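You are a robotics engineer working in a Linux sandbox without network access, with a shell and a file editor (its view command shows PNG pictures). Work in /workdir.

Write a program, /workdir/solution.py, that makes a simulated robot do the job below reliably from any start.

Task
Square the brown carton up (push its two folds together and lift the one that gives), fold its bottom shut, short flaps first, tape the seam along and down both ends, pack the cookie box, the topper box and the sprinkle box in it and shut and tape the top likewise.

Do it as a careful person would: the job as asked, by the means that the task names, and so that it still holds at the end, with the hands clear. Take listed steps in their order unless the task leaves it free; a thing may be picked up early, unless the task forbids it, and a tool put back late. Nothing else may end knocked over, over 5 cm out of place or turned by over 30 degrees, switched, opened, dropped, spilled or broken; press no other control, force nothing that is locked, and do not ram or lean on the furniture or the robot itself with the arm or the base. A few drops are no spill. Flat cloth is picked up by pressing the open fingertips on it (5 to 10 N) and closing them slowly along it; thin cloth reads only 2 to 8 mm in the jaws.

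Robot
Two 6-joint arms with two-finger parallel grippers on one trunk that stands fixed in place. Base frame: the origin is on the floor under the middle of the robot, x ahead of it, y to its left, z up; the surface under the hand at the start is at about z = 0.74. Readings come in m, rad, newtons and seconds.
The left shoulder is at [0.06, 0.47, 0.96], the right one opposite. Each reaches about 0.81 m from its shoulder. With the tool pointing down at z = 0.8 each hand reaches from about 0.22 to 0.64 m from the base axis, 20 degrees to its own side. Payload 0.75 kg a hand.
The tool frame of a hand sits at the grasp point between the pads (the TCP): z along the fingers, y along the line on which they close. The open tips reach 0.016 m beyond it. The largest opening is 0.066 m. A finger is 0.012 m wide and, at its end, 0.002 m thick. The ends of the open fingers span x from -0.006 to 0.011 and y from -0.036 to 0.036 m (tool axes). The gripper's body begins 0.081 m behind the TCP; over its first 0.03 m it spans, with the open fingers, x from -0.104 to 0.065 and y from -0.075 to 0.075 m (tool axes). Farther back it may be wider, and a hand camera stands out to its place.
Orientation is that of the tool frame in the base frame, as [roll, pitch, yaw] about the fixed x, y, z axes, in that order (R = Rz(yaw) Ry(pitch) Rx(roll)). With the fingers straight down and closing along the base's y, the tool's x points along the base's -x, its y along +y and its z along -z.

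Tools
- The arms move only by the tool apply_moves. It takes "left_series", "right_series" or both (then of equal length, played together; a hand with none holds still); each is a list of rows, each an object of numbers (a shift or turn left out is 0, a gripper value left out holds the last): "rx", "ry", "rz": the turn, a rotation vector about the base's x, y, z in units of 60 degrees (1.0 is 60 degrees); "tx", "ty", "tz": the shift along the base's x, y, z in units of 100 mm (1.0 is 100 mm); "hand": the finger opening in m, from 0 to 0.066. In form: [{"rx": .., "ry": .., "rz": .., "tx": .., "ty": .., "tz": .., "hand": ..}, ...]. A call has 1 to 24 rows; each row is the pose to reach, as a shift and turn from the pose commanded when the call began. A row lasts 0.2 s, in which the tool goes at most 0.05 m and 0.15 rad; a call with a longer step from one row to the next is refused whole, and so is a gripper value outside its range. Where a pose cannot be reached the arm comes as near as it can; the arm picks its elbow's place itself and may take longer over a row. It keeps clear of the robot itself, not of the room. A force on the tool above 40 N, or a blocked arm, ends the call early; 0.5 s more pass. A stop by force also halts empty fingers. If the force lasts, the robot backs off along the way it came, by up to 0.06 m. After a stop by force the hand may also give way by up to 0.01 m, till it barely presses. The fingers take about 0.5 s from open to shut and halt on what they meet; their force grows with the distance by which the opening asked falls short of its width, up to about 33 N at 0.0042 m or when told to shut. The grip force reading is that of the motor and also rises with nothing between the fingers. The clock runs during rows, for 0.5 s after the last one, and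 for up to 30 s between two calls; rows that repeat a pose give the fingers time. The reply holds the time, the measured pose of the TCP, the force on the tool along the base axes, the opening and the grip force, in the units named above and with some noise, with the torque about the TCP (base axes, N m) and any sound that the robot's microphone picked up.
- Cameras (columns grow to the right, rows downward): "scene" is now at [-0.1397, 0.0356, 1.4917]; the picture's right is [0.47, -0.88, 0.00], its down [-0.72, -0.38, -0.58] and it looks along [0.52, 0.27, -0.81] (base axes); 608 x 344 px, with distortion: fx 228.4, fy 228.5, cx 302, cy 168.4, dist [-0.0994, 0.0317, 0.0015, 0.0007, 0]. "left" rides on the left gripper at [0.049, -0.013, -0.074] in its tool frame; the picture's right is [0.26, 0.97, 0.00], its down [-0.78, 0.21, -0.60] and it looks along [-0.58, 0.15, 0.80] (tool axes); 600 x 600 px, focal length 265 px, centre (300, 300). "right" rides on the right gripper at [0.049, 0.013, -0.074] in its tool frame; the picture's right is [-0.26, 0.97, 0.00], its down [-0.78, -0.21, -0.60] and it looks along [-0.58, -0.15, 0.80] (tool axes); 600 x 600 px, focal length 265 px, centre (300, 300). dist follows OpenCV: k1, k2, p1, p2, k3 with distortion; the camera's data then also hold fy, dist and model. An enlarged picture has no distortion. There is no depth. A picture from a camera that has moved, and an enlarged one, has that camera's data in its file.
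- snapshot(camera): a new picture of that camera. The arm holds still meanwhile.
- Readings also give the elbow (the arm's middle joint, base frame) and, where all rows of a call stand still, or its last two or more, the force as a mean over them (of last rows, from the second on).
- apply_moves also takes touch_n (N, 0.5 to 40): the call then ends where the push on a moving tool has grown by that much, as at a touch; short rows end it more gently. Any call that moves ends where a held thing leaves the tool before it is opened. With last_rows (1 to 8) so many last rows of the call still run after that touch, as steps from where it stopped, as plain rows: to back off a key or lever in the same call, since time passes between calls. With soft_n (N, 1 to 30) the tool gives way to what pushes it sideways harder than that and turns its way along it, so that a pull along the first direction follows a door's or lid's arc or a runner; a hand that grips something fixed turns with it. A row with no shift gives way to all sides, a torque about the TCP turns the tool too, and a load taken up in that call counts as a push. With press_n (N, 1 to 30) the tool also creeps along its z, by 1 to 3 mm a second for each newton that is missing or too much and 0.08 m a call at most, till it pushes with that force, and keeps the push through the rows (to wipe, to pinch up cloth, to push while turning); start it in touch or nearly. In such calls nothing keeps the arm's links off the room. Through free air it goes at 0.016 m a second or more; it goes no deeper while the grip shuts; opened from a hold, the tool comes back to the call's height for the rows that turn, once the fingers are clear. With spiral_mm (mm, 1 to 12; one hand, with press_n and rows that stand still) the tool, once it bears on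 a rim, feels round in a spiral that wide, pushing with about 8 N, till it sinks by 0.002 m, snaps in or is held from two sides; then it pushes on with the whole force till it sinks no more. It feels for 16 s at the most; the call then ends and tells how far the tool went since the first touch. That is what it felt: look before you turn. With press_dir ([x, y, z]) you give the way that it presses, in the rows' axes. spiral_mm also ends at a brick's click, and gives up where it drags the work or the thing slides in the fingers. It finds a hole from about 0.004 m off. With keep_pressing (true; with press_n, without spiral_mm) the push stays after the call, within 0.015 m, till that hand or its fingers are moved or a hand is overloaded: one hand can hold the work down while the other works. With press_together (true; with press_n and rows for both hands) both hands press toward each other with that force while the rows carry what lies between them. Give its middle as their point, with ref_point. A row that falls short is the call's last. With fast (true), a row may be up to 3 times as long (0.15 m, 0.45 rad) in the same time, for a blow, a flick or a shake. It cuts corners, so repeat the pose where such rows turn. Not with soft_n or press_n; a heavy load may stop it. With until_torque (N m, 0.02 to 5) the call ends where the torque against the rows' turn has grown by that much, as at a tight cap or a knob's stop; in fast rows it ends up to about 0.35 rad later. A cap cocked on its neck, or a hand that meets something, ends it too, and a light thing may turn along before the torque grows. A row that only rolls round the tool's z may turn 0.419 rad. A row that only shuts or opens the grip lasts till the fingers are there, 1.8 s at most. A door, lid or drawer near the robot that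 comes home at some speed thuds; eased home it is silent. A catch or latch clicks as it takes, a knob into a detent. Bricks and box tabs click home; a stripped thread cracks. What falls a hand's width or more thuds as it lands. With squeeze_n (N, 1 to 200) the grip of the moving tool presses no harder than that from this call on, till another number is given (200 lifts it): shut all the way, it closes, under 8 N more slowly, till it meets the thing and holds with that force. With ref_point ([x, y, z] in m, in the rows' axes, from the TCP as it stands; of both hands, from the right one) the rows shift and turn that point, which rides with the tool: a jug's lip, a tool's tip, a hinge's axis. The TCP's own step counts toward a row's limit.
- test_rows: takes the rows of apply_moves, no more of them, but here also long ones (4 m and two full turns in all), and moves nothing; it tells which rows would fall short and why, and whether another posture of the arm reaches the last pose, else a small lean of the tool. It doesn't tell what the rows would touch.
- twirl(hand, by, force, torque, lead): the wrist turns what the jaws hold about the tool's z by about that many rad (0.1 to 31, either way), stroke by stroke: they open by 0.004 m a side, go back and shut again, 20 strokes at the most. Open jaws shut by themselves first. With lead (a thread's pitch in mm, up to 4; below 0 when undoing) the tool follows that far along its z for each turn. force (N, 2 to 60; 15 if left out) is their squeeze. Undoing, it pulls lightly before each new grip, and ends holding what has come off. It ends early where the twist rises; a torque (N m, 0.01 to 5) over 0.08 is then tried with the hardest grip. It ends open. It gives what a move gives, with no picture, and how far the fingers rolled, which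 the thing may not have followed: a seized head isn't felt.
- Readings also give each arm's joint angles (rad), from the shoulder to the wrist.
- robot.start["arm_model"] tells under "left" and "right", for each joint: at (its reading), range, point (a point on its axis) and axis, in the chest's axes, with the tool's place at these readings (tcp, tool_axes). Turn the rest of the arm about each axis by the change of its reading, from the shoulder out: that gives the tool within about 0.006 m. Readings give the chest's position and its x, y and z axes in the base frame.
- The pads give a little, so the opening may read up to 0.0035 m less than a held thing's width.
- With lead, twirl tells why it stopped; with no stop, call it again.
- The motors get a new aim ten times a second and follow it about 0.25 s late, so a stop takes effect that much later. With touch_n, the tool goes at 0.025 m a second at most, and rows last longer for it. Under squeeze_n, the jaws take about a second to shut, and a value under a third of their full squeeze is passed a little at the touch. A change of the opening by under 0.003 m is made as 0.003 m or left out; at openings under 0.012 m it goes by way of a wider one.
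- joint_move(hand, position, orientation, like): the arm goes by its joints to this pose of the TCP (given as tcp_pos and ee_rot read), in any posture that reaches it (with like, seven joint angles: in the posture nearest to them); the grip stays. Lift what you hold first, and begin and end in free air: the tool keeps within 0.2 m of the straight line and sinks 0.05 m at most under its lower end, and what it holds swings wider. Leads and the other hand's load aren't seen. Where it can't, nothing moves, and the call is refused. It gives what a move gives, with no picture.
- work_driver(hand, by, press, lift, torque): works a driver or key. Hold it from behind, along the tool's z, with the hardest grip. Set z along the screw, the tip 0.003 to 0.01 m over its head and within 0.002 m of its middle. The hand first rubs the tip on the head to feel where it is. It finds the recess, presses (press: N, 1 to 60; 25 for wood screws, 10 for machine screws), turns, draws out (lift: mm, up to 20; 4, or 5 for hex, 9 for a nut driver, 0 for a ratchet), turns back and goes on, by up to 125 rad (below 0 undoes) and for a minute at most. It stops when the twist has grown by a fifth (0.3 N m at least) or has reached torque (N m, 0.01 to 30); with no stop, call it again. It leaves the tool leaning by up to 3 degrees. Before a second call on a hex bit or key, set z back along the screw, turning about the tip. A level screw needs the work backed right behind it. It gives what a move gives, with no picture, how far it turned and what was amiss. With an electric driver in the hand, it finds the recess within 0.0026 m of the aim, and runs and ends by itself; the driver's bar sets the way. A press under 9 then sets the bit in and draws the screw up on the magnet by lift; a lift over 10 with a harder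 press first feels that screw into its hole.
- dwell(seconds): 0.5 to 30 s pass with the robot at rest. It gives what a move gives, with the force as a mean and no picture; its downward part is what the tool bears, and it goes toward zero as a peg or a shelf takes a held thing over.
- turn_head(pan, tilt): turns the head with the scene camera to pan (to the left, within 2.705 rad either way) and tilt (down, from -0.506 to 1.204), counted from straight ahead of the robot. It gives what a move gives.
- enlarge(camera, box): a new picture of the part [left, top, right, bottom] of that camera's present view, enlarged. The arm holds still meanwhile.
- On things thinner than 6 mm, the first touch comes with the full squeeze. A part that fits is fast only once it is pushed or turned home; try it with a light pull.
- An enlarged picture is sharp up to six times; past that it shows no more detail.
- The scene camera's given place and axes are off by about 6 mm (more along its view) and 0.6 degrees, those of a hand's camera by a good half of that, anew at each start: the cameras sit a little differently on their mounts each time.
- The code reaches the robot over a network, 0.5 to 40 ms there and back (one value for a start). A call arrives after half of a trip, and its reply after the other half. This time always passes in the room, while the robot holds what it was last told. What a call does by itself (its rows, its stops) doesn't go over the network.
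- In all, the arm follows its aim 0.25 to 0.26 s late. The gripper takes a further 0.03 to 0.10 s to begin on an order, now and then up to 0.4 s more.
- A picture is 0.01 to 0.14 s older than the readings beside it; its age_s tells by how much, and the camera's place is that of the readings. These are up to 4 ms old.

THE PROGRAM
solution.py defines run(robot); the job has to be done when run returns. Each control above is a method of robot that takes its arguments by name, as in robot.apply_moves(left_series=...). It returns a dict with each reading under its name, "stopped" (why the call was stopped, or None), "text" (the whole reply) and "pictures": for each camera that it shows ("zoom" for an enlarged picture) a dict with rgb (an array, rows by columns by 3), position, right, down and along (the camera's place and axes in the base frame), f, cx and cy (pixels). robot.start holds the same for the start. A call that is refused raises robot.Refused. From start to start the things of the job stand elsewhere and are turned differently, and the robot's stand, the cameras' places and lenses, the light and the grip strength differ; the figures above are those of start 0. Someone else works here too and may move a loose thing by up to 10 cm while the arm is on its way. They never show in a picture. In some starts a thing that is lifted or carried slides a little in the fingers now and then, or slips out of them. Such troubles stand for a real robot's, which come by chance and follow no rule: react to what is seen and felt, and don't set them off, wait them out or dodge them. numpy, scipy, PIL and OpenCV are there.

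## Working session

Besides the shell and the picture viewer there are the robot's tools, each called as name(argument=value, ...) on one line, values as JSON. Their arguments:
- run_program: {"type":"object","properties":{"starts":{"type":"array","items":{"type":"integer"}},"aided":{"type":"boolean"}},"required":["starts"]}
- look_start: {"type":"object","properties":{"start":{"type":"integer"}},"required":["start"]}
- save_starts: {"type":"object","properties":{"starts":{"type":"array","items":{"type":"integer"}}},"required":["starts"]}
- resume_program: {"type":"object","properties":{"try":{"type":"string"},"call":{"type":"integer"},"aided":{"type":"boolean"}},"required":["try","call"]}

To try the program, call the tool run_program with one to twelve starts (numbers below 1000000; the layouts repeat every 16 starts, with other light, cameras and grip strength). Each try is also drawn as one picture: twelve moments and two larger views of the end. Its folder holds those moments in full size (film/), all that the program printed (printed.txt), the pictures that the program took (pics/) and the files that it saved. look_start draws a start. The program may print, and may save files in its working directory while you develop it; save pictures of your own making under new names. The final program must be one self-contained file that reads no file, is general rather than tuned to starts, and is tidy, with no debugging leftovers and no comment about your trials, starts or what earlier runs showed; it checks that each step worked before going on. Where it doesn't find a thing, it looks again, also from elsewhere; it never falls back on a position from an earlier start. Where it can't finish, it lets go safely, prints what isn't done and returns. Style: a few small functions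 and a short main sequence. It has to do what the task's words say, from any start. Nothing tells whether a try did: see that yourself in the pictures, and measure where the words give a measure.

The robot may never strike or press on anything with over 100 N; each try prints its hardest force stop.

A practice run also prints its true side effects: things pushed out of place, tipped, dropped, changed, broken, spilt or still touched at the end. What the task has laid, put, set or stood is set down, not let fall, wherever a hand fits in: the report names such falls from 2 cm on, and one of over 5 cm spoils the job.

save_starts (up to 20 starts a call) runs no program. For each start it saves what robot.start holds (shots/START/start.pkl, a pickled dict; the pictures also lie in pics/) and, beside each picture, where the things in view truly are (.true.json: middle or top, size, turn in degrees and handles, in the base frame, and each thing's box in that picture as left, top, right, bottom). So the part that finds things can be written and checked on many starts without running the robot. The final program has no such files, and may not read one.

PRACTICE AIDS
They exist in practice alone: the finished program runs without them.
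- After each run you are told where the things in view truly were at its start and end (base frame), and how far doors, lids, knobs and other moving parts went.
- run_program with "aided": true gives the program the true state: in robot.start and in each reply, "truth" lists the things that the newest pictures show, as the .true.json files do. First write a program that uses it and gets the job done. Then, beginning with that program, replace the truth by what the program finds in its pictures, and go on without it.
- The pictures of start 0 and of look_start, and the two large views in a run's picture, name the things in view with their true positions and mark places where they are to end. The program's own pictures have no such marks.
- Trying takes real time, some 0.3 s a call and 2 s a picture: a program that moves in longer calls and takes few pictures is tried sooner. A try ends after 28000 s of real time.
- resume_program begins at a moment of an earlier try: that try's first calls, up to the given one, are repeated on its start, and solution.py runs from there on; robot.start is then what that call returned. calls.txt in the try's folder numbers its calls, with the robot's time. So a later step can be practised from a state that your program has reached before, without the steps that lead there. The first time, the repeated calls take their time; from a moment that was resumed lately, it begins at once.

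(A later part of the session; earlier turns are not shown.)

```bash
cd /workdir; cat src/e_tape.py src/f_top.py src/g_main.py
```

```text
# ---------------------------------------------------------------- taping

def holding_gun(point, yaw, pitch, roll=90, push=0 * Z, weight=GUN_WEIGHT):
    """The way of the right hand that puts the gun's roller on a point."""
    G = rot(Z, yaw) @ rot(Y, pitch) @ rot(X, roll)
    reach = G @ (ROLLER - GUN_GRIP.p)
    load = wrench(push, reach) + wrench(weight * Z, G @ (GUN_MIDDLE - GUN_GRIP.p))
    return Way(point - reach, G @ GUN_GRIP.R, None, load)


def rearing(gun):
    """Ways that stand the lying gun up on its nose, so that its weight does not twist it in the fingers."""
    ways = []
    for pitch, roll, share in ((0, 7, 0), (12, 15, 0.15), (24, 35, 0.5), (32, 65, 1)):
        yaw = gun.yaw + share * wrap(-15 - gun.yaw)
        axle = rot(Z, yaw) @ rot(Y, pitch) @ rot(X, roll) @ Z
        rise = ROLLER_RADIUS * np.hypot(*axle[:2]) - 0.002 - GUN_HEIGHT
        ways.append(holding_gun(gun.at(*ROLLER + rise * Z) + GUN_HEIGHT * axle, yaw, pitch, roll, weight=1.5 * (pitch > 0)))
    return ways


def hanging(carton, lean):
    """The gun in the air beside the carton, on its way there and back."""
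    return holding_gun(vec(*carton.at(0.13, -0.17)[:2], carton.c[2] + 0.11), carton.yaw, 90 - lean)


def fetch_gun(b, carton):
    for _ in range(4):
        last, gun = b.at['gun'], find(b, 'gun')
        if not b.gun_out and not gun.near(last, 0.015, 8):
            b.gun_home = gun        # someone else has given it a new place
        ways = rearing(gun)
        b.grip('right', 0.05)
        b.jump('right', moved(ways[0], 0.12 * Z), wrist_up=True)
        b.go('right', moved(ways[0], 0.06 * Z))
        if close_look(b, 'right', 'gun'):
            b.go('right', ways[0], speed=0.08)
            b.gun_out = True
            b.go('right', ways[0]._replace(gap=0), hold=3, touching=True)
            note(b, 'gun gripped')
            if 0.017 < b.arm['right'].gap() < 0.031:
                b.put_down = lambda: (b.lift(0.1, 'right'), return_gun(b, carton)), 'right'
                b.go('right', *ways[1:], speed=0.12, touching=True)
                note(b, 'reared')
                b.go('right', ways[-1]._replace(p=ways[-1].p + 0.08 * Z), hanging(carton, 10))
                return
            b.grip('right', 0.05)
        b.lift(0.08, 'right')
        b.park('right')
    raise Trouble('the handle of the gun does not come between the fingers')


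def return_gun(b, carton):
    ways = rearing(b.gun_home)[::-1]
    b.go('right', hanging(carton, 30), *[ways[0]._replace(p=ways[0].p + up * Z) for up in (0.1, 0.03)])
    b.put_down = None
    b.go('right', *ways, speed=0.08, touching=True)
    b.grip('right', 0.05)
    b.lift(0.12, 'right')
    b.park('right')


def tidy_gun(b):
    """See that the gun lies where it belongs, and lay it there anew if it does not."""
    for _ in range(3):
        if find(b, 'gun').near(b.gun_home, 0.035, 20):
            b.gun_out = False
            return
        fetch_gun(b, b.at['carton'])
        return_gun(b, b.at['carton'])
    raise Trouble('the gun does not come to lie in its place')


class Roller:
    """Steers the gun's roller in the plane of the seam, by stops (x, z, lean of the gun)."""

    def __init__(self, b, carton):
        self.b, self.carton, self.shift, self.stop, self.askew = b, carton, np.zeros(3), None, 0
        self.go((OUTSIDE - 0.02, ABOVE + 0.05, 0), speed=0.15)

    def go(self, *stops, push=0 * Z, speed=0.1):
        ways = []
        for stop in np.array(stops, float):
            last = stop if self.stop is None else self.stop
            for x, z, lean in np.linspace(last, stop, 2 + int(abs(stop[2] - last[2]) / 12))[1:]:
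                ways.append(holding_gun(self.carton.at(*vec(x, 0, z) + self.shift), self.carton.yaw + self.askew, 90 - lean,
                                        push=self.carton.R @ push))
            self.stop = stop
        self.b.braced('right', *ways, speed=speed)

    def lag(self):
        want, now = self.b.arm['right'].want, self.b.arm['right'].pose()
        reach = GUN_GRIP.R.T @ (ROLLER - GUN_GRIP.p)
        return (want.p + want.R @ reach - now.p - now.R @ reach) @ self.carton.R

    def settle(self, push):
        """Move the aim to where the roller is along the push, so that only the push bears on it. Tells how far."""
        ahead = -self.lag() @ unit(push)
        self.shift += ahead * unit(push)
        return ahead

    def feel(self, push, gap):
        """Creep along the push till the carton answers it, which should be after the gap."""
        self.shift -= gap * unit(push)
        self.stop[:2] += gap * unit(push)[::2]
        for _ in range(16):
            self.shift += 0.003 * unit(push)
            self.go(self.stop, push=push, speed=0.05)
            if self.settle(push) < -0.0005:
                return
        raise Trouble('the roller does not meet the carton')

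    def touch_top(self, x, y, lean):
        """Learn where the roller truly is: its height by touching the flaps, the rest by sight."""
        self.shift[1] += y
        self.go((x, ABOVE + 0.02, lean))
        self.feel(-2.5 * Z, 0.02)
        point = self.carton.at(x, y, ABOVE)
        found = find_roller(self.b, point, self.b.arm['right'].pose().R @ GUN_GRIP.R.T)
        note(self.b, 'felt top', self)
        self.shift += (point - found) @ self.carton.R - y * Y
        self.go((x, ABOVE + 0.015, lean))

    def press(self, stop, push):
        """Bear on the carton with the push, till the roller sinks no farther."""
        for _ in range(4):
            self.go(stop, push=push, speed=0.04)
            self.b.rips += 'rip' in self.b.heard
            note(self.b, 'press', self)
            if self.settle(push) < 0.005:
                return
        raise Trouble('the roller finds nothing to bear on')

    def roll(self, *stops, push):
        """Roll through the stops, and count at how many tape was heard coming off."""
        for stop in stops:
            self.go(stop, push=push, speed=0.04)
            self.b.rips += 'rip' in self.b.heard
            note(self.b, 'roll', self)
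            if abs(self.settle(push)) > 0.02:
                raise Trouble('the roller has left the face of the carton')


OUTSIDE, ABOVE, LEG = END + ROLLER_RADIUS, LID + ROLLER_RADIUS, 0.002      # the roller's x at a wall, its z on top and lowest
FAR_LEAN, NEAR_LEAN, FAR_PUSH, TOP_PUSH, NEAR_PUSH = -52, 80, -7.5 * X, -8 * Z, 6.5 * X


def tape_far_end(roller):
    """Roll up the far wall and on over its edge."""
    rips = roller.b.rips
    roller.touch_top(0.085, -0.045, -35)
    roller.go((OUTSIDE + 0.02, ABOVE + 0.015, -40), (OUTSIDE + 0.02, LEG, FAR_LEAN))
    roller.feel(-3 * X, 0.02)
    roller.press((OUTSIDE, LEG, FAR_LEAN), FAR_PUSH)
    roller.roll((OUTSIDE, 0.03, FAR_LEAN), push=FAR_PUSH)
    roller.go((OUTSIDE - 0.006, ABOVE + 0.04, FAR_LEAN + 3), push=FAR_PUSH, speed=0.03)
    note(roller.b, 'far top', roller)
    roller.go((END - 0.012, ABOVE + 0.045, FAR_LEAN + 10))
    roller.b.rips = rips        # only tape on the seam holds the flaps


def tape_along(roller):
    """Roll along the seam towards the robot; the left hand lets go once enough tape was heard coming off."""
    b = roller.b
    for _ in range(3):
        roller.touch_top(0.085, 0, 0)
        roller.press((0.085, ABOVE, 0), TOP_PUSH)
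        roller.go((END + 0.006, ABOVE, 0), push=TOP_PUSH, speed=0.03)
        note(b, 'far edge', roller)
        roller.go((END + 0.006, ABOVE + 0.015, 0), (0.09, ABOVE + 0.015, 0), (0.09, ABOVE + 0.003, 0))
        roller.press((0.09, ABOVE, 0), TOP_PUSH)
        roller.roll(*[(x, ABOVE, 0) for x in (0.06, 0.03, -0.003)], push=TOP_PUSH)
        if b.rips >= 3:
            break
        roller.go((0, ABOVE + 0.02, 0))
    else:
        raise Trouble('the tape does not stick')
    release(b, roller.carton)
    roller.roll(*[(x, ABOVE, 8) for x in (-0.03, -0.06, -0.09)], push=TOP_PUSH)
    roller.go((-END - 0.014, ABOVE, 8), push=TOP_PUSH, speed=0.03)
    note(b, 'near top', roller)
    roller.go((-END - 0.012, ABOVE + 0.02, 8), (-END, ABOVE + 0.02, 40))


def steady(carton, up=0.0, push=0 * Z):
    """The left fingertips on the far half of the taped flaps, clear of the gun at the near wall."""
    point = carton.at(0.03, 0.025, LID + up)
    return tip(point, rot(Z, heading(point - SHOULDER['left']) - 25) @ rot(Y, -55) @ DOWN, 0, push)


def tape_near_end(roller):
    """Roll down the near wall, and tip the blade against it to cut the tape."""
    b, carton = roller.b, roller.carton
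    low_lean = np.interp(carton.c[2], (ON_BOTTOM, ON_FLAPS), (74, NEAR_LEAN))     # keeps the wrist off the robot's base
    release(b, carton)
    roller.askew = 4        # the push twists the gun to the right in the fingers
    roller.touch_top(-0.09, 0, NEAR_LEAN)
    roller.shift[1] += 0.003
    roller.go((-OUTSIDE - 0.018, ABOVE + 0.015, NEAR_LEAN), (-OUTSIDE - 0.018, 0.037, NEAR_LEAN))
    roller.shift[2] += roller.lag()[2]
    b.go('left', steady(carton, 0.06), steady(carton, 0.015))
    b.go('left', steady(carton, 0, -13 * Z), speed=0.06, touching=True)
    roller.feel(3 * X, 0.018)
    roller.press((-OUTSIDE, 0.037, NEAR_LEAN), NEAR_PUSH)
    roller.roll((-OUTSIDE, 0.02, NEAR_LEAN), (-OUTSIDE, LEG, low_lean), push=NEAR_PUSH)
    roller.go((-OUTSIDE - 0.012, LEG + 0.003, low_lean - 5), (-OUTSIDE - 0.025, LEG + 0.003, 30))
    roller.feel(4 * X, 0.02)
    note(b, 'cut', roller)
    roller.go((-OUTSIDE - 0.04, LEG + 0.003, 30), (-OUTSIDE - 0.04, ABOVE + 0.05, 30))


TAPING = {'far end': tape_far_end, 'seam': tape_along, 'near end': tape_near_end}


def bare_parts(b, state):
    """Look at the seam and at both ends, and name the parts that lack tape."""
    carton = find_carton(b, state).spot
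    above = scene_view(b, carton.c + 0.03 * Z, 0.13)
    b.go('right', Way(carton.at(0.2, -0.1, LID + 0.04), rot(Z, carton.yaw + 125) @ DOWN, OPEN))
    behind = hand_view(b, 'right')
    b.park('right')
    legs, seam = np.linspace(0.016, 0.037, 4)[:, None] * Z, np.linspace(-0.103, 0.103, 24)[:, None] * X
    lanes = ((behind, legs + END * X), (above, seam + LID * Z), (above, legs - END * X))
    return [part for part, (view, lane) in zip(TAPING, lanes) if not shows_tape(view, carton, lane)]


def tape_parts(b, carton):
    if b.bare != ['near end']:
        hold_shut(b, carton)
    fetch_gun(b, carton)
    roller = Roller(b, carton)
    while b.bare:
        TAPING[b.bare[0]](roller)
        del b.bare[0]
    return_gun(b, carton)


def seal(b, state):
    """Tape the seam and both ends, look whether the tape is on, and go over what is still bare."""
    for _ in range(3):
        if b.bare:
            tape_parts(b, find_carton(b, state).spot)
        release(b, b.at['carton'])
        b.lift(0.08, 'left')
        b.park('left')
        b.bare = bare_parts(b, state)
        if not b.bare:
            return
    print('Not done: the tape does not look whole on the', ' and the '.join(b.bare))


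# ---------------------------------------------------------------- turning over and packing

def lay_on_end(b, carton):
    """Lift the carton between two fingertips near one end, so that it swings round, and lower it on the other end."""
    def finger(hand, along, height, angle, squeeze=0.0, gap=0.0):
        side = SIDE[hand]
        R = rot(X, side * 12) @ rot(Y, angle + 180 * (side < 0)) @ rot(X, -side * 90)
        point = carton.at(along, side * (HALF_WIDTH + 0.002 + gap), TABLE + height - carton.c[2])
        return tip(point, carton.R @ R @ DOWN, 0, carton.R @ vec(0, -side * squeeze, 0))

    def play(*stops, **how):
        b.both(lambda hand: [finger(hand, *stop) for stop in stops], **how)

    for hand in SIDE:
        b.jump(hand, finger(hand, -0.06, 0.19, 0, gap=0.06), wrist_up=hand == 'right')
    play((-0.06, 0.12, 0, 0, 0.03))
    play((-0.06, 0.12, 0), (-0.06, 0.12, 0, 11), speed=0.05, touching=True)
    note(b, 'squeezed')
    play((-0.04, 0.19, 25, 11), (0.0, 0.25, 55, 11), speed=0.1, touching=True)
    note(b, 'lifted')
    play((0.03, 0.25, 100, 11), speed=0.1, touching=True)
    note(b, 'rolled')
    play((0.04, 0.2, 92, 11), (0.04, 0.173, 90, 11), (0.04, 0.165, 90, 5), speed=0.06, touching=True)
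    note(b, 'lowered')
    play((0.04, 0.165, 90, 0, 0.03), (0.04, 0.27, 70, 0, 0.09))
    b.park()
    b.at['carton'] = Spot(vec(*carton.at(0.04, 0)[:2], ON_END), carton.yaw)


def stand_on_bottom(b, carton):
    """Take the carton, which lies on its end, by a long flap and stand it on its taped bottom."""
    goal = packing_place(b)
    swing = ((0.1, ON_END + 0.02, 5), (0.5, ON_END + 0.035, 35), (0.9, ON_END, 65), (1, ON_BOTTOM + 0.02, 90))
    tip_up(b, carton, {'right': vec(-0.105, -HALF_WIDTH, 0)}, swing, goal)
    b.at['carton'] = goal


def splay_long_flaps(b):
    """Bend both long flaps outwards, so that a hand gets down into the carton."""
    carton = bring(b, 'upright', packing_place(b), 0.025 + 0.02 * b.tries, 7 + 5 * b.tries)

    def finger(hand, angle, rho=0.05, off=-0.007, effort=0.0):
        out = SIDE[hand] * Y
        return tip(on_flap(carton, out, -angle, rho, off), leaning(carton, out, 10 + angle / 8) @ rot(Z, -90 * SIDE[hand]), 0,
                   effort * crease_push(carton, out, -angle, rho))

    b.both(lambda hand: [Way(finger(hand, 0, 0.13, 0.05).p, carton.R @ DOWN, 0), finger(hand, 0, 0.105, -0.022)])
    b.both(lambda hand: [finger(hand, 0, 0.05, -0.022)], speed=0.1)
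    note(b, 'inside')
    b.both(lambda hand: [finger(hand, angle, effort=1) for angle in (0, 10, 20, 35, 50, 65, 80, 95)], speed=0.07, hold=10,
           touching=True)
    note(b, 'splayed')
    b.both(lambda hand: [finger(hand, 65), finger(hand, 45, 0.06, -0.02), finger(hand, 35, 0.13, -0.02)])
    b.park()
    b.splay = 45
    if max(find_carton(b, 'upright').flaps) > -28:
        raise Trouble('a long flap does not stay out')


# For each box: its place along the carton, what it stands on, and how the hand leans to keep off the near flap.
FLOOR = -0.042
SLOTS = {'cookie box': (-0.048, 0, 15), 'topper box': (0.02, 0, 0), 'sprinkle box': (-0.042, 0.038, 12)}
GRIP_DEPTH = 0.003


def pick_up(b, name):
    def grasping(box):
        R = reaching(hand, box.c) @ rot(Z, -wrap(box.yaw - heading(box.c - SHOULDER[hand]), 180))
        return Way(box.c + Z * (BOXES[name][2] / 2 - GRIP_DEPTH), R, OPEN)

    hand = nearer_hand(b.at[name].c)
    b.go(hand, *[moved(grasping(b.at[name]), up * Z) for up in (0.13, 0.05)])
    if not (box := close_look(b, hand, name)):
        raise Trouble(f'the {name} is no longer where it was')
    grasp = grasping(box)
    R = grasp.R
    b.go(hand, moved(grasp, -0.03 * R[:, 2]))
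    b.go(hand, moved(grasp, -0.011 * R[:, 2]), speed=0.05, touching=True)
    note(b, 'astride')
    if b.arm[hand].lag()[2] < -0.005:
        raise Trouble(f'a finger meets the top of the {name}')
    b.go(hand, grasp, speed=0.05, touching=True)
    b.grip(hand, 0, 15)
    note(b, 'gripped')
    if abs(b.arm[hand].gap() - BOXES[name][1] + 0.001) > 0.005:
        raise Trouble(f'the {name} is not between the fingers')
    b.put_down = lambda: (b.lift(0.1, hand), b.go(hand, *[moved(grasp, up * Z, 0) for up in (0.2, 0.02, 0.001)], touching=True)), hand
    b.go(hand, moved(b.arm[hand].want, 0.06 * Z), Way(box.c + 0.21 * Z - 0.08 * unit(box.c - SHOULDER[hand]) * vec(1, 1, 0),
                                                      outward(hand, box.c)))
    return hand


def over_carton(b, hand, x, y, z, lean=0, gap=None):
    carton = b.at['carton']
    return Way(carton.at(x, SIDE[hand] * y, z), carton.R @ rot(Y, lean) @ rot(Z, -90 * SIDE[hand]) @ DOWN, gap)


def put_in(b, hand, name):
    (along, base, lean), (_, width, height) = SLOTS[name], BOXES[name]

    def over(x, y, bottom, lean=0):
        way = over_carton(b, hand, x, y, bottom + height / 2, lean)
        return moved(way, -way.R[:, 2] * (height / 2 - GRIP_DEPTH))

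    b.go(hand, over(0, 0.2, 0.125), over(0, 0.08, 0.125), over(0, 0.012, 0.075))
    note(b, 'over')
    rest = FLOOR + base + width / 2 * sin(lean)
    b.go(hand, over(along / 3, 0, 0.06), over(along / 2, 0, rest + 0.035, lean / 2), over(along, 0, rest + 0.012, lean), speed=0.1)
    b.put_down = None
    b.go(hand, over(along, 0, rest - 0.001, lean), speed=0.04, touching=True)
    note(b, 'set down')
    b.grip(hand, min(OPEN, width + 0.012))
    b.go(hand, over(along + 0.03 * sin(lean), 0, rest + 0.03, lean), speed=0.12)


def is_packed(b, hand, name):
    """Look into the carton with a hand that is in it or parked."""
    if b.arm[hand].want.p[2] > 1:
        b.go(hand, over_carton(b, hand, 0, 0.09, 0.16, gap=OPEN))
    b.go(hand, over_carton(b, hand, 0, 0.02, 0.11), speed=0.12)
    packed = seen_inside(b, hand, name)
    b.go(hand, over_carton(b, hand, 0, 0.09, 0.16))
    b.park(hand)
    return packed


def pack(b, name):
    find_carton(b, 'upright')
    if not (b.tries and is_packed(b, 'left', name)):
        find(b, name)
        make_room(b, [name], [(b.at['carton'], PACKING_ROOM)], PICKING_REACH)
        hand = pick_up(b, name)
        put_in(b, hand, name)
        if not is_packed(b, hand, name):
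            raise Trouble(f'the {name} is not seen in the carton')
    del b.at[name]


def shut_top(b):
    """Fold the short flaps; the far one is bent far in so that it stays, the near one is held till a long flap covers it."""
    carton = find_carton(b, 'upright').spot

    def finger(hand, angle, rho, lean, off=0.008, effort=0.0):
        out = -SIDE[hand] * X
        R = carton.R @ rot(Y, -SIDE[hand] * lean) @ rot(X, -25 * SIDE[hand]) @ DOWN
        return tip(on_flap(carton, out, angle, rho, off, 0.025), R, 0, effort * crease_push(carton, out, angle, rho))

    b.both(lambda hand: [finger(hand, 0, 0.115, 8, 0.035), finger(hand, 0, 0.05, 12, 0.028)])
    b.both(lambda hand: [finger(hand, angle, 0.05, 12, 0.008 - angle / 25000, 1) for angle in (0, 10, 20, 35, 50, 65, 80, 95)],
           speed=0.07, touching=True)
    note(b, 'short shut')
    b.go('left', b.arm['left'].want._replace(load=wrench(-8 * Z, 0 * Z)), touching=True)
    b.braced('right', finger('right', 115, 0.043, 8, 0.005, 1), finger('right', 138, 0.038, 5, 0.007, 1),
             finger('right', 160, 0.034, 4, 0.008, 1.3), speed=0.06)
    b.call('dwell', seconds=8)
    note(b, 'far tucked')
    b.expect_near(0.025, 'a short flap does not go down')
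    b.braced('right', finger('right', 130, 0.035, 5), finger('right', 90, 0.045, 5, 0.02), finger('right', 90, 0.05, 0, 0.09))
    note(b, 'far free')
    fold_long_flap(b, carton, 'right', HOLD_AT + 0.04, -60)
    b.go('left', moved(b.arm['left'].want, 0.02 * Z), moved(b.arm['left'].want, carton.R @ vec(0, 0.04, 0.1)))
    fold_long_flap(b, carton, 'left', HOLD_AT, -60)
    take_over(b, carton)


def slide_shut(b):
    """Slide the carton, its flaps held shut, to where the gun gets down both ends although it stands low."""
    goal = Spot(vec(0.503, max(-0.065, b.gun_home.c[1] + 0.21), ON_BOTTOM), -42)
    for _ in range(4):
        carton = find_carton(b, 'top shut').spot
        if carton.near(goal, 0.009, 3):
            return
        hold_shut(b, carton)
        held = {'left': b.arm['left'].want, 'right': on_long_flap(carton, 'right', 0.07, push=-8 * Z)}

        def sliding(hand, share, effort=0.45):
            way, spot = held[hand], carton.toward(goal, share)
            local = (way.p - carton.c) @ carton.R
            pull = effort * (2 - way.load[2]) * unit(goal.at(*local) - way.p)
            return Way(spot.at(*local), spot.R @ carton.R.T @ way.R, way.gap, way.load + wrench(pull, 0 * Z))

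        b.go('right', moved(held['right'], carton.R @ vec(0, -0.04, 0.08)), moved(held['right'], 0.015 * Z))
        b.go('right', held['right'], speed=0.06, touching=True)
        b.both(lambda hand: [sliding(hand, share) for share in (0, 0.25, 0.5, 0.75, 1)] + [sliding(hand, 1, 0)],
               speed=0.06, touching=True)
        note(b, 'slid')
        b.go('right', moved(b.arm['right'].want, 0.015 * Z), moved(b.arm['right'].want, goal.R @ vec(0, -0.04, 0.08)))
        b.park('right')
    raise Trouble('the carton does not slide to where it is taped')


# ---------------------------------------------------------------- the job

def let_go(b):
    """Put down what is still carried, open the fingers and take the hands away, but for one that holds the flaps shut."""
    if b.put_down and any(b.arm[hand].gap() > 0.001 for hand in b.put_down[1:]):
        b.put_down[0]()
    b.put_down = None
    hands = ['right'] if b.holding else list(SIDE)
    for hand in hands:
        if b.arm[hand].gap() > 0.001:
            b.grip(hand, min(OPEN, b.arm[hand].gap() + 0.014))
    b.move({hand: [moved(b.arm[hand].want, max(0, 1.02 - b.arm[hand].want.p[2]) * Z)] for hand in hands})
    b.park(*hands)


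def attempt(b, step, *arguments):
    """Try a step till it works, and tell whether it did."""
    for b.tries in range(5):
        try:
            if b.tries:
                let_go(b)
            step(b, *arguments)
            return True
        except (Trouble, b.robot.Refused) as trouble:
            print('Trouble:', trouble)
            note(b, 'trouble')
    return False


JOB = (
    ('find the things', survey),
    ('square the carton up', open_carton),
    ('stand it bottom up', turn_carton, stand_on_flaps, 'tube', 'open'),
    ('fold the short bottom flaps', tuck_bottom_flaps),
    ('fold the long bottom flaps', shut_bottom),
    ('tape the bottom', seal, 'bottom shut'),
    ('put the gun down', tidy_gun),
    ('lay the carton on its end', turn_carton, lay_on_end, 'bottom shut', 'on end'),
    ('stand it on its bottom', turn_carton, stand_on_bottom, 'on end', 'upright'),
    ('spread the long top flaps', splay_long_flaps),
    *[(f'pack the {name}', pack, name) for name in BOXES],
    ('fold the top flaps', shut_top),
    ('slide the carton out', slide_shut),
    ('tape the top', seal, 'top shut'),
    ('put the gun back', tidy_gun),
)


def run(robot):
    b = Bench(robot)
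    for number, (_, *step) in enumerate(JOB):
        if not attempt(b, *step):
            b.holding = False
            attempt(b, let_go)
            print('Not done:', '; '.join(what for what, *_ in JOB[number:]))
            return
    print('The carton is packed and taped.')
```

```bash
cd /workdir; cat dev/wrap.py; cat dev/sol_main.py; cat dev/ed.py; ls runs | tail -30
```

```text
"""dev wrapper: builds the program from src/, with truth stubs, checkpoints and logs"""
import os,re,glob,pickle,time,types,sys,json,traceback
import numpy as np
np.set_printoptions(precision=3,suppress=True,linewidth=170)
def build(parts):
    m=types.ModuleType('main'); sys.modules['main']=m
    src=''.join(open(f).read() for f in sorted(glob.glob('/workdir/src/*.py')) if os.path.basename(f)[0] in parts)
    open('main_used.py','w').write(src); exec(compile(src,'main_used.py','exec'),m.__dict__); return m
def startno(): return int(re.search(r'start(\d+)',os.getcwd()).group(1))
G=types.SimpleNamespace(L={},pic='zoom',n=0,truth={},t0=time.time(),last=None,k=0,cam=None)
def T(): return G.truth
def hook(m):
    orig=m.Bench.call
    def call(b,tool,**k):
        class R:
            def __getattr__(s,name):
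                def f(**kk):
                    r=getattr(real,name)(**kk); G.n+=1; G.last=r if 'clock' in r else G.last
                    if 'truth' in r:
                        G.now={t['name'].replace('brown carton','c'):t for t in r['truth']}; G.truth.update(G.now)
                    odd={a:v for a,v in r.items() if not a.startswith(('left_','right_','chest','head')) and a not in('truth','pictures','stopped','text','clock') and 'allow a turn' not in a and 'stop' not in a}
                    if odd.get('heard') in('rip',): odd.pop('heard')
                    if (odd or r['stopped']) and name not in('enlarge','snapshot'): print('  !!',G.n,str(r['stopped'])[:120],str(odd)[:260])
                    if name in('enlarge','snapshot'):
                        G.pic,pic=list(r['pictures'].items())[0]
                        pickle.dump(dict(pic=pic,truth=G.now if 'truth' in r else {},tag=G.tag,read={a:v for a,v in G.last.items() if a.startswith(('left_','right_'))},args=kk,mount={k:v.copy() for k,v in b.mount.items()},off={h:a.offset.copy() for h,a in b.arm.items()},at={n:(x.c,x.yaw) for n,x in b.at.items()}),open(f'see/{G.n:03d}_{G.tag}_{G.pic[0]}.pkl','wb'))
                    return r
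                return f
        real=b.robot; b.robot=R()
        try: return orig(b,tool,**k)
        finally: b.robot=real
    lead=m.Arm.lead
    def lead2(a,way,q=None):
        r=lead(a,way,q); q=a.q; w=np.linalg.norm(way.p-m.WRIST*way.R[:,2]-m.SHOULDER[a.hand]); ey=.47-.3059*np.sin(q[1]+.1974)*np.sin(q[0])
        bad='elbow %.3f'%ey if a.hand=='left' and ey>.53 else 'wrist %.3f'%w if w>.585 else 'limit %s'%q if min((q-m.JOINT_RANGE[:,0]).min(),(m.JOINT_RANGE[:,1]-q).min())<.02 else 'sing %s'%q if abs(q[4])<.2 else None
        if bad and G.warn!=(G.n,a.hand): G.warn=G.n,a.hand; print('  ??',G.n+1,a.hand,bad,way.p)
        return r
    m.Arm.lead=lead2; G.warn=0
    m.Bench.call=call; G.tag='x'; G.now={}
    m.note=lambda b,tag,*a: note(m,b,tag,*a); m.seen=lambda b,*a: seen(m,b,*a)
def cframe():
    """centre and axes (right->left wall, front->back, bottom->top)"""
    from scipy.spatial.transform import Rotation as Rot
    A=np.array; mm=[];t=[]; N=G.now; th=90
    for k in('left','right','back'):
        if f'c {k} wall' in N: th=N[f'c {k} wall']['now']; th=180-th if k=='back' else th
    d=A([-np.cos(np.radians(th)),np.sin(np.radians(th)),0])
    W={'front':-.0765*d,'back':.0765*d,'left':A([.1115,0,0]),'right':A([-.1115,0,0])}
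    for k,p in W.items():
        for e,s in(('bottom',-1),('top',1)):
            f=N.get(f'c {k} {e} flap')
            if f: mm.append(p+A([0,0,s*(.048 if k in('front','back') else .0445)])); t.append(f['pivot'])
        f=N.get(f'c {k} wall')
        if f: mm.append(p); t.append(f['centre'])
    if len(t)<3: return None
    mm=A(mm);t=A(t); r,e=Rot.align_vectors(t-t.mean(0),mm-mm.mean(0))
    return t.mean(0)-r.apply(mm.mean(0)),r.as_matrix(),th
def true_gun(m,b):
    from scipy.spatial.transform import Rotation as Rot
    t=G.truth['red tape gun']; R=b.arm['right'].pose().R; c=np.array(t['centre']); v=c-t['handles'][0]
    return c,Rot.align_vectors([m.unit(v),-R[:,1]],[m.unit(m.vec(.0934,.017,0)),m.Y],weights=[1,1])[0].as_matrix()
def note(m,b,tag,extra=''):
    o=f'[{G.n} {G.last["clock"]:.0f}s] {tag}:'
    o+=' '+' '.join(sorted(k[2].upper()*(k[2:6]=='back')+k[2]*(k[2:6]!='back')+k.split()[2][0]+'%.0f'%t['now'] for k,t in G.now.items() if 'now' in t and abs(t['now'])>.7))
    f=cframe()
    if f: o+=f' c={np.round(f[0]*1000).astype(int)} y{(m.heading(f[1][:,1])+45)%180-135:.0f} t{np.degrees(np.arccos(min(1,abs(f[1][2,2])))):.0f}'
    for h,a in b.arm.items():
        if abs(a.want.p[1])<.399 or a.want.p[2]<1.03: o+=f' {h[0]}{np.round(a.lag()*1000).astype(int)}w{a.gap()*1000:.0f}'
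    if tag in('astride','gripped'):
        for n in m.BOXES:
            for h,a in b.arm.items():
                if n in G.now and np.linalg.norm(a.pose().p-G.now[n]['centre'])<.05: o+=f" {n[:3]}{np.round((G.now[n]['centre']-a.pose().p)@a.pose().R*1000,1)}"
    if tag in('over','set down','upright','far free') and f:
        k=true_carton(m,b.at['carton'])
        for n in m.BOXES:
            if n in G.now: p=(np.array(G.now[n]['centre'])-k.c)@k.R*1000; o+=f' {n[:3]}{np.round(p).astype(int)}' if abs(p[1])<80 else ''
    if hasattr(extra,'stop') and 'red tape gun' not in G.truth: r=extra; extra=''; o=f'[{G.n}] {tag} {np.round(r.stop*(1000,1000,1)).astype(int)} lag{np.round(r.lag()*1000).astype(int)} sh{np.round(r.shift*1000).astype(int)} {b.heard[:9]}'
    if hasattr(extra,'stop'):
        r=extra; c,G_=true_gun(m,b); f=cframe(); k=true_carton(m,r.carton); p=(c+G_@m.ROLLER-k.c)@k.R*1000; a=b.arm['right']; tq=np.dot(a.reading['right_wrist_torque'],k.R[:,1])
        o=f'[{G.n}] {tag} {np.round(r.stop*(1000,1000,1)).astype(int)} true{np.round(p).astype(int)} cant{np.round(np.degrees(G_[:,2]@k.R)[[0,2]]).astype(int)} lag{np.round(r.lag()*1000).astype(int)} sh{np.round(r.shift*1000).astype(int)} Tq{tq:.2f} w{a.gap()*1000:.1f} c{np.round((k.c-r.carton.c)*1000).astype(int)}{k.yaw-r.carton.yaw:.0f} {b.heard[:9]} g{np.round((np.array(G.truth['red tape gun']['handles'][0])-a.pose().p)@a.pose().R*1000).astype(int)}'; extra=''
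    print(re.sub(r'\[ +','[',re.sub(' +',' ',o)),extra)
def true_carton(m,old):
    f=cframe()
    if f is None: return old
    return m.Spot(f[0],old.yaw+m.wrap(m.heading(f[1][:,0])-old.yaw,180))
def zoom(m,b,P,half,tag):
    G.tag=tag
    if G.cam is None: G.cam=b.call('snapshot',camera='scene')['pictures']['scene']
    c=G.cam; d=P-c['position']; z=d@c['along']; x,y=d@c['right']/z,d@c['down']/z; r2=x*x+y*y; g=1+c['dist'][0]*r2+c['dist'][1]*r2*r2
    u,v=c['cx']+c['f']*x*g,c['cy']+c['f']*y*g; h=half*c['f']/z; H,W=c['rgb'].shape[:2]; w=h*W/H
    return b.call('enlarge',camera='scene',box=[int(max(0,u-w)),int(max(0,v-h)),int(min(W,u+w)),int(min(H,v+h))])
def wrist(m,b,h,tag): G.tag=tag; return b.call('snapshot',camera=h)
def true_flat(m):
    i=G.truth['c inside']; a=i['yaw']; c=m.vec(*i['top'])+m.rot(m.Z,a+90)@m.vec(.0415,-.075,0); return m.Spot(m.vec(c[0],c[1],.74),a+90)
def seen(m,b,name,v,q):
    I=lambda x:str(np.round(np.array(x)*1000).astype(int)); t=G.truth; o=None
    if name=='calibration': o='cam%s%s L%s R%s miss%s'%(np.degrees(v[:3]).round(1),I(v[3:6]),np.degrees(v[6:11]).round(1),np.degrees(v[12:17]).round(1),I([np.linalg.norm(x) for x in q]))
    elif name=='tip': o=I(v)
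    elif name=='roll': o='%.1f q%.2f'%(v,q)
    elif name=='tape': o=str(np.round(v*100).astype(int))
    elif name=='inside': o='%.3f'%v
    elif name=='roller':
        o='%s %.0f %.0f q%.2f'%(I(v[:2]),v[2],v[3],q)
        if 'red tape gun' in t: c,G_=true_gun(m,b); o='err%s '%I((np.append(v[:2],0)-c-G_@m.ROLLER)[:2]@b.at['carton'].R[:2,:2])+o[o.index(']')+1:]
    elif name=='carton':
        f=cframe(); o='%s %s %.0f skew%.0f fl%.0f,%.0f q%.2f'%(v.state,I(v.spot.c[:2]),v.spot.yaw,v.skew,*v.flaps,q)
        if f: o+=' err%s%.1f'%(I((v.spot.c-f[0])[:2]),m.wrap(v.spot.yaw-m.heading(f[1][:,0] if v.state!='on end' else f[1][:,1]),90))
    else:
        o='%s%.0f q%.2f'%(I(v[:2]),v[2],q)
        if t:
            k=true_flat(m) if name=='flat' else t['red tape gun' if name=='gun' else name]; k=k if name=='flat' else m.Spot(k['centre'],k['yaw'])
            e=m.vec(*v[:2])-k.c[:2]; a=m.wrap(v[2]-k.yaw,360 if name=='gun' else 180); o+=' err%s%.1f'%(I(e@k.R[:2,:2]),a)
            old=G.L.get(name); G.L[name]=k
            if old and old.near(k,.002,1) and G.pic=='zoom' and np.linalg.norm(e)<.01 and abs(a)<5 and q>.75: return
    print(re.sub(r'\[ +','[',re.sub(' +',' ',f'  see[{G.n}] {name[:6]}{"" if G.pic=="zoom" else "@"+G.pic} {o}')))
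    if name=='carton' and G.now: note(m,b,v.state)
def play(robot,m,steps,stop=None):
    os.makedirs('st',exist_ok=True); os.makedirs('see',exist_ok=True); out=sys.stdout; sys.stdout=open('log.txt','w',buffering=1)
    b=m.Bench(robot); G.last=robot.start; first=0
    G.now={t['name'].replace('brown carton','c'):t for t in robot.start.get('truth',[])}; G.truth.update(G.now)
    key=lambda r:(round(r['clock'],1),tuple(np.round(r['left_tcp_pos'],2)),tuple(np.round(r['right_tcp_pos'],2)))
    if robot.start['clock']>0:
        best=None
        for f in sorted(glob.glob(f'/workdir/runs/*_start{startno()}/st/*.ck')):
            if os.getcwd() in f: continue
            d=pickle.load(open(f,'rb'))
            e=abs(d['key'][0]-robot.start['clock'])+20*np.abs(np.subtract(d['key'][1:],key(robot.start)[1:])).sum()
            if best is None or e<=best[0]: best=e,f,d
        e,f,d=best; print('resumed',f[14:],'%.2f'%e)
        b.__dict__.update(d['b']); G.n=d['n']; G.truth={**d['truth'],**G.now}; G.cam=d['cam']
        for a in b.arm.values(): a.reading=robot.start
        first=[s[0] for s in steps].index(d['next']) if d['next'] in [s[0] for s in steps] else 0
    def save(name):
        st={k:v for k,v in b.__dict__.items() if k not in('robot','put_down')}
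        for a in b.arm.values(): a.reading={k:v for k,v in a.reading.items() if k not in('pictures','truth','text')}
        r=st.get('r')
        if r: r.b=None
        pickle.dump(dict(b=st,n=G.n,truth=G.truth,cam=G.cam,next=name,key=key(G.last)),open(f'st/{G.n:03d}_{name}.ck','wb'))
    for name,f in steps[first:]:
        save(name); G.tag=name
        if name==stop: print('stop before',name,'call',G.n); break
        print(f'== {name} call {G.n} t={G.last["clock"]:.0f} rt={time.time()-G.t0:.0f}')
        try: f(b)
        except Exception as e:
            print('FAILED',name,repr(e)[:200],[f'{x.name}:{x.lineno}' for x in traceback.extract_tb(e.__traceback__)][1:5]); note(m,b,'fail')
            try: G.tag='fail'; m.scene_view(b,m.vec(.4,.03,.82),.22)
            except Exception: pass
            break
    sys.stdout=out; L=open('log.txt').read().splitlines(); print('\n'.join([l[:110] for l in L if l.startswith(('FAIL','stop b','Trouble','Not done'))][-6:]),'rt',int(time.time()-G.t0))
    return b
import sys; sys.path.insert(0,'/workdir/dev')
import wrap
STOP='end'
NAMES='survey open stand tuck shut tape gun flip upright splay cookie topper sprinkle shut2 slide tape2 gun2'.split()
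def run(robot):
    m=wrap.build('abcdefg'); wrap.hook(m)
    def att(f,*a):
        def g(b):
            if not m.attempt(b,f,*a): b.holding=False; m.attempt(b,m.let_go); raise m.Trouble('gave up')
        return g
    wrap.play(robot,m,[(n,att(*s[1:])) for n,s in zip(NAMES,m.JOB)]+[('end',None)],STOP)
def sub(f,a,b):
    f='/workdir/'+f; s=open(f).read(); assert s.count(a)==1,(a,s.count(a)); open(f,'w').write(s.replace(a,b))
def cut(f,a,b,new):
    """replace from the start of a up to (not including) b"""
    f='/workdir/'+f; s=open(f).read(); assert s.count(a)==1,(a,s.count(a)); i=s.index(a); j=s.index(b,i+1) if b else len(s); open(f,'w').write(s[:i]+new+s[j:])
058_start96
058_start99
059_start0
059_start3
059_start4
059_start9
060_start16
060_start19
060_start20
060_start21
060_start22
060_start25
061_start22
061_start24
061_start25
061_start26
061_start28
061_start31
062_start22
062_start24
062_start26
062_start31
062_start32
062_start33
062_start34
062_start35
062_start36
062_start37
062_start39
062_start43
```

```bash
cd /workdir; grep -n "" runs/062_start34/log.txt | sed -n '/== tape /,$p' | cut -c1-220 | head -90; ls runs/062_start34/film
```

```text
57:== tape call 99 t=195 rt=461
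58: see[100] carton bottom shut [382 11] -27 skew1 fl0,-0 q0.98 err[-3 1]0.5
59:[100 195s] bottom shut: Bb90 Bt2 Bw88 fb90 lb95 lw92 rb94 c=[385 10 864] y-28 t0 l[-1 1 -1]w60 
60:[108 205s] gun gripped: Bb90 Bw88 fb89 ft1 lb95 lw92 rb94 rw92 c=[385 7 864] y-28 t0 l[5 4 -1]w60 r[2 -1 1]w23 
61:[109 208s] reared: Bb90 Bw88 fb89 ft1 lb95 lw92 rb94 rw92 c=[385 7 864] y-28 t0 l[5 4 -1]w60 r[-1 3 3]w22 
62: see[116] roller err[-8 -4] 2 1 q0.73
63:[116] felt top [85 62 -35] true[80 -36 62] cant[-1 -1] lag[-2 1 -2] sh[0 -45 6] Tq0.45 w21.9 c[3 -4 0]-1 g[-48 0 -11] 
64:[122] press [125 2 -52] true[125 4 7] cant[0 -1] lag[3 -1 -9] sh[8 -2 6] Tq-0.65 w22.1 c[4 -4 0]-0 g[-48 1 -11] 
65:[123] roll [125 30 -52] true[121 2 17] cant[0 0] lag[8 2 0] sh[4 -2 6] Tq-0.75 w23.7 c[4 -4 0]-0 g[-46 5 -11] 
66:  !! 124 None {'heard': 'rip, rip'}
67:[124] far top [119 102 -49] true[77 11 99] cant[1 -2] lag[34 -7 -6] sh[-4 -2 6] Tq-0.16 w22.7 c[5 -1 0]0 rip, rip g[-43 3 -12] 
68: see[129] roller err[-2 1] -2 5 q0.67
69:[129] felt top [85 62 0] true[81 8 63] cant[0 -4] lag[-2 4 -1] sh[-4 -2 12] Tq0.16 w21.8 c[5 -1 0]0 g[-42 0 -13] 
70:[131] press [85 62 0] true[85 -4 63] cant[0 -4] lag[-6 4 1] sh[-4 -12 12] Tq0.25 w21.8 c[5 -1 0]0 g[-43 -1 -12] 
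71:[132] far edge [119 62 0] true[122 -8 52] cant[-1 -1] lag[-11 4 10] sh[-4 -12 11] Tq-0.01 w21.8 c[5 -1 0]0 rip g[-43 0 -11] 
72:[134] press [90 62 0] true[82 -6 62] cant[0 -3] lag[0 1 1] sh[-4 -12 11] Tq0.46 w21.8 c[5 -1 0]0 rip g[-43 -2 -11] 
73:[135] roll [60 62 0] true[60 -10 61] cant[-1 -2] lag[-7 5 0] sh[-4 -12 10] Tq0.22 w21.8 c[5 -1 0]0 rip g[-43 -1 -11] 
74:[136] roll [30 62 0] true[31 -9 62] cant[-1 -2] lag[-8 5 0] sh[-4 -12 10] Tq0.17 w21.8 c[5 -1 0]0 rip g[-44 -1 -11] 
75:[137] roll [-3 62 0] true[-3 -9 62] cant[-1 -2] lag[-7 4 0] sh[-4 -12 9] Tq0.19 w21.8 c[5 -1 0]0 rip g[-44 -1 -11] 
76:[139] roll [-30 62 8] true[-28 -11 61] cant[0 -1] lag[-7 6 0] sh[-4 -12 9] Tq-0.02 w21.8 c[5 -1 0]0 rip g[-44 -2 -9] 
77:[140] roll [-60 62 8] true[-57 -10 61] cant[0 -1] lag[-6 5 0] sh[-4 -12 9] Tq0.01 w21.8 c[5 -1 0]0 rip g[-44 -2 -9] 
78:[141] roll [-90 62 8] true[-90 -12 62] cant[0 -1] lag[-5 6 0] sh[-4 -12 9] Tq0.06 w21.8 c[5 -1 0]0 rip g[-45 -3 -9] 
79:[142] near top [-127 62 8] true[-131 -11 53] cant[0 0] lag[0 5 9] sh[-4 -12 8] Tq0.12 w21.8 c[5 -1 0]0 rip g[-44 -3 -9] 
80: see[149] roller err[7 0] 4 1 q0.79
81:[149] felt top [-90 62 80] true[-87 -5 61] cant[5 0] lag[0 0 -1] sh[-4 -12 -3] Tq-0.52 w21.8 c[5 -1 0]0 rip g[-41 0 -8] 
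82:[157] press [-125 37 80] true[-125 -6 36] cant[2 0] lag[-3 -2 -4] sh[-8 -4 -1] Tq0.64 w22.1 c[5 -1 0]0 g[-42 -1 -5] 
83:[158] roll [-125 20 80] true[-124 -13 17] cant[1 1] lag[-1 2 -2] sh[-6 -4 -1] Tq0.54 w22.1 c[5 -1 0]0 rip g[-42 -2 -4] 
84:[159] roll [-125 2 80] true[-123 -16 -4] cant[0 1] lag[-2 3 -2] sh[-4 -4 -1] Tq0.62 w22.2 c[5 -1 0]0 rip g[-43 -3 -4] 
85:[163] cut [-130 5 30] true[-127 -12 -1] cant[3 2] lag[2 1 -4] sh[6 -4 -1] Tq0.63 w22.2 c[5 -1 0]0 g[-44 -5 -6] 
86:  !! 164 None {'heard': 'snap'}
87:  !! 165 stopped in row 16 (right hand): the held thing left the tool; the commanded pose is now the measured one {'heard': 'thud'}
88:Trouble: stopped in row 16 (right hand): the held thing left the tool; the commanded pose is now the measured one
89:[165 288s] trouble: Bb91 Bt1 Bw90 fb90 lb95 lw90 rb94 rw90 c=[387 10 864] y-27 t0 l[0 0 0]w0 r[0 0 0]w0 
90: see[171] carton bottom shut [387 10] -26 skew1 fl0,0 q0.92 err[-1 1]0.6
91:[171 298s] bottom shut: Bb91 Bw90 fb90 lb95 lw90 c=[388 9 864] y-27 t0 
92: see[175] tape@right [13 13 13 13]
93: see[175] tape@right [16 16 16 16 16 16 16 16 16 16 16 16 16 16 16 16 16 16 16 16 16 16 16 16]
94: see[175] tape@right [11 10 11 10]
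95:== gun call 175 t=308 rt=810
96: see[176] gun [659 -122]-31 q0.14 err[117 -40]149.2
97: see[176] gun [473 -8]250 q0.30 err[303 -154]69.8
98: see[177] gun [633 -110]-32 q0.25 err[143 -52]148.4
99: see[177] gun [450 -48]342 q0.19 err[326 -114]162.2
100: see[178] gun@right [583 -204]21 q0.00 err[193 42]-159.4
101: see[178] gun@right [583 -204]21 q0.00 err[193 42]-159.4
102: see[179] gun@left [449 -282]9 q0.00 err[327 120]-171.3
103: see[179] gun@left [697 -78]51 q0.47 err[79 -84]-128.6
104: see[184] gun@scene [627 -111]-27 q0.25 err[149 -51]152.8
105: see[184] gun@scene [766 -167]175 q0.77 err[10 5]-4.9
106:  ?? 187 right wrist 0.839 [ 0.813 -0.147  0.883]
107:  ?? 188 right wrist 0.835 [ 0.813 -0.147  0.853]
108:  ?? 190 right wrist 0.832 [ 0.813 -0.147  0.808]
109:  !! 190 None {'right hand out of reach, approached as far as the arm can': 'row 1 (row 1: joint 2, 4 at its end (1 is at the shoulder); short by 0.05 m and 0.017 rad)'}
110:Trouble: a hand does not reach its place
111:[190 324s] trouble: Bb91 Bt1 Bw90 fb90 rb94 rw90 c=[388 10 864] y-27 t0 r[207 89 -1]w50 
112:  ?? 191 right wrist 0.832 [ 0.813 -0.147  0.808]
113:  !! 191 None {'right hand out of reach, approached as far as the arm can': 'row 1 (row 1: joint 2, 4 at its end (1 is at the shoulder); short by 0.048 m and 0.035 rad)'}
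114:Trouble: a hand does not reach its place
115:[191 325s] trouble: Bb91 Bt1 Bw90 fb90 rb94 rw90 c=[388 10 864] y-27 t0 r[207 90 2]w64 
116:  ?? 192 right wrist 0.832 [ 0.813 -0.147  0.808]
117:  !! 192 None {'right hand out of reach, approached as far as the arm can': 'row 1 (row 1: joint 2, 4 at its end (1 is at the shoulder); short by 0.041 m and 0.0 rad)'}
118:Trouble: a hand does not reach its place
119:[192 326s] trouble: Bb91 Bt1 Bw90 fb90 rb94 rw90 c=[388 10 864] y-27 t0 r[207 90 2]w64 
120:  ?? 193 right wrist 0.832 [ 0.813 -0.147  0.808]
121:  ?? 194 right wrist 0.834 [ 0.813 -0.147  0.844]
122:  ?? 200 right wrist 0.840 [ 0.813 -0.147  0.883]
123:  ?? 201 right wrist 0.836 [ 0.813 -0.147  0.853]
124:  ?? 203 right wrist 0.832 [ 0.813 -0.147  0.808]
125:  !! 203 None {'right hand out of reach, approached as far as the arm can': 'row 1 (row 1: joint 2, 4 at its end (1 is at the shoulder); short by 0.049 m and 0.0 rad)'}
126:Trouble: a hand does not reach its place
127:[203 344s] trouble: Bb91 Bt1 Bw90 fb90 rb94 rw90 c=[388 10 864] y-27 t0 r[208 90 1]w50 
128:  ?? 204 right wrist 0.832 [ 0.813 -0.147  0.808]
129:  !! 204 None {'right hand out of reach, approached as far as the arm can': 'row 1 (row 1: joint 2, 4 at its end (1 is at the shoulder); short by 0.05 m and 0.035 rad)'}
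130:Trouble: a hand does not reach its place
131:[204 345s] trouble: Bb91 Bt1 Bw90 fb90 rb94 rw90 c=[388 10 864] y-27 t0 r[209 91 10]w64 
132:  ?? 205 right wrist 0.832 [ 0.813 -0.147  0.808]
133:  !! 205 None {'right hand out of reach, approached as far as the arm can': 'row 1 (row 1: joint 2, 4 at its end (1 is at the shoulder); short by 0.043 m and 0.0 rad)'}
134:Trouble: a hand does not reach its place
135:[205 346s] trouble: Bb91 Bt1 Bw90 fb90 rb94 rw90 c=[388 10 864] y-27 t0 r[209 91 10]w64 
136:  ?? 206 right wrist 0.832 [ 0.813 -0.147  0.808]
137:  ?? 207 right wrist 0.835 [ 0.813 -0.147  0.844]
138:FAILED gun Trouble('gave up') ['g:9']
139:[212 356s] fail: Bb91 Bw90 fb90 lb95 lw90 c=[388 9 864] y-27 t0 
00_0s.png
01_21s.png
02_39s.png
03_63s.png
04_88s.png
05_113s.png
06_143s.png
07_180s.png
08_225s.png
09_280s.png
10_314s.png
11_356s.png
```

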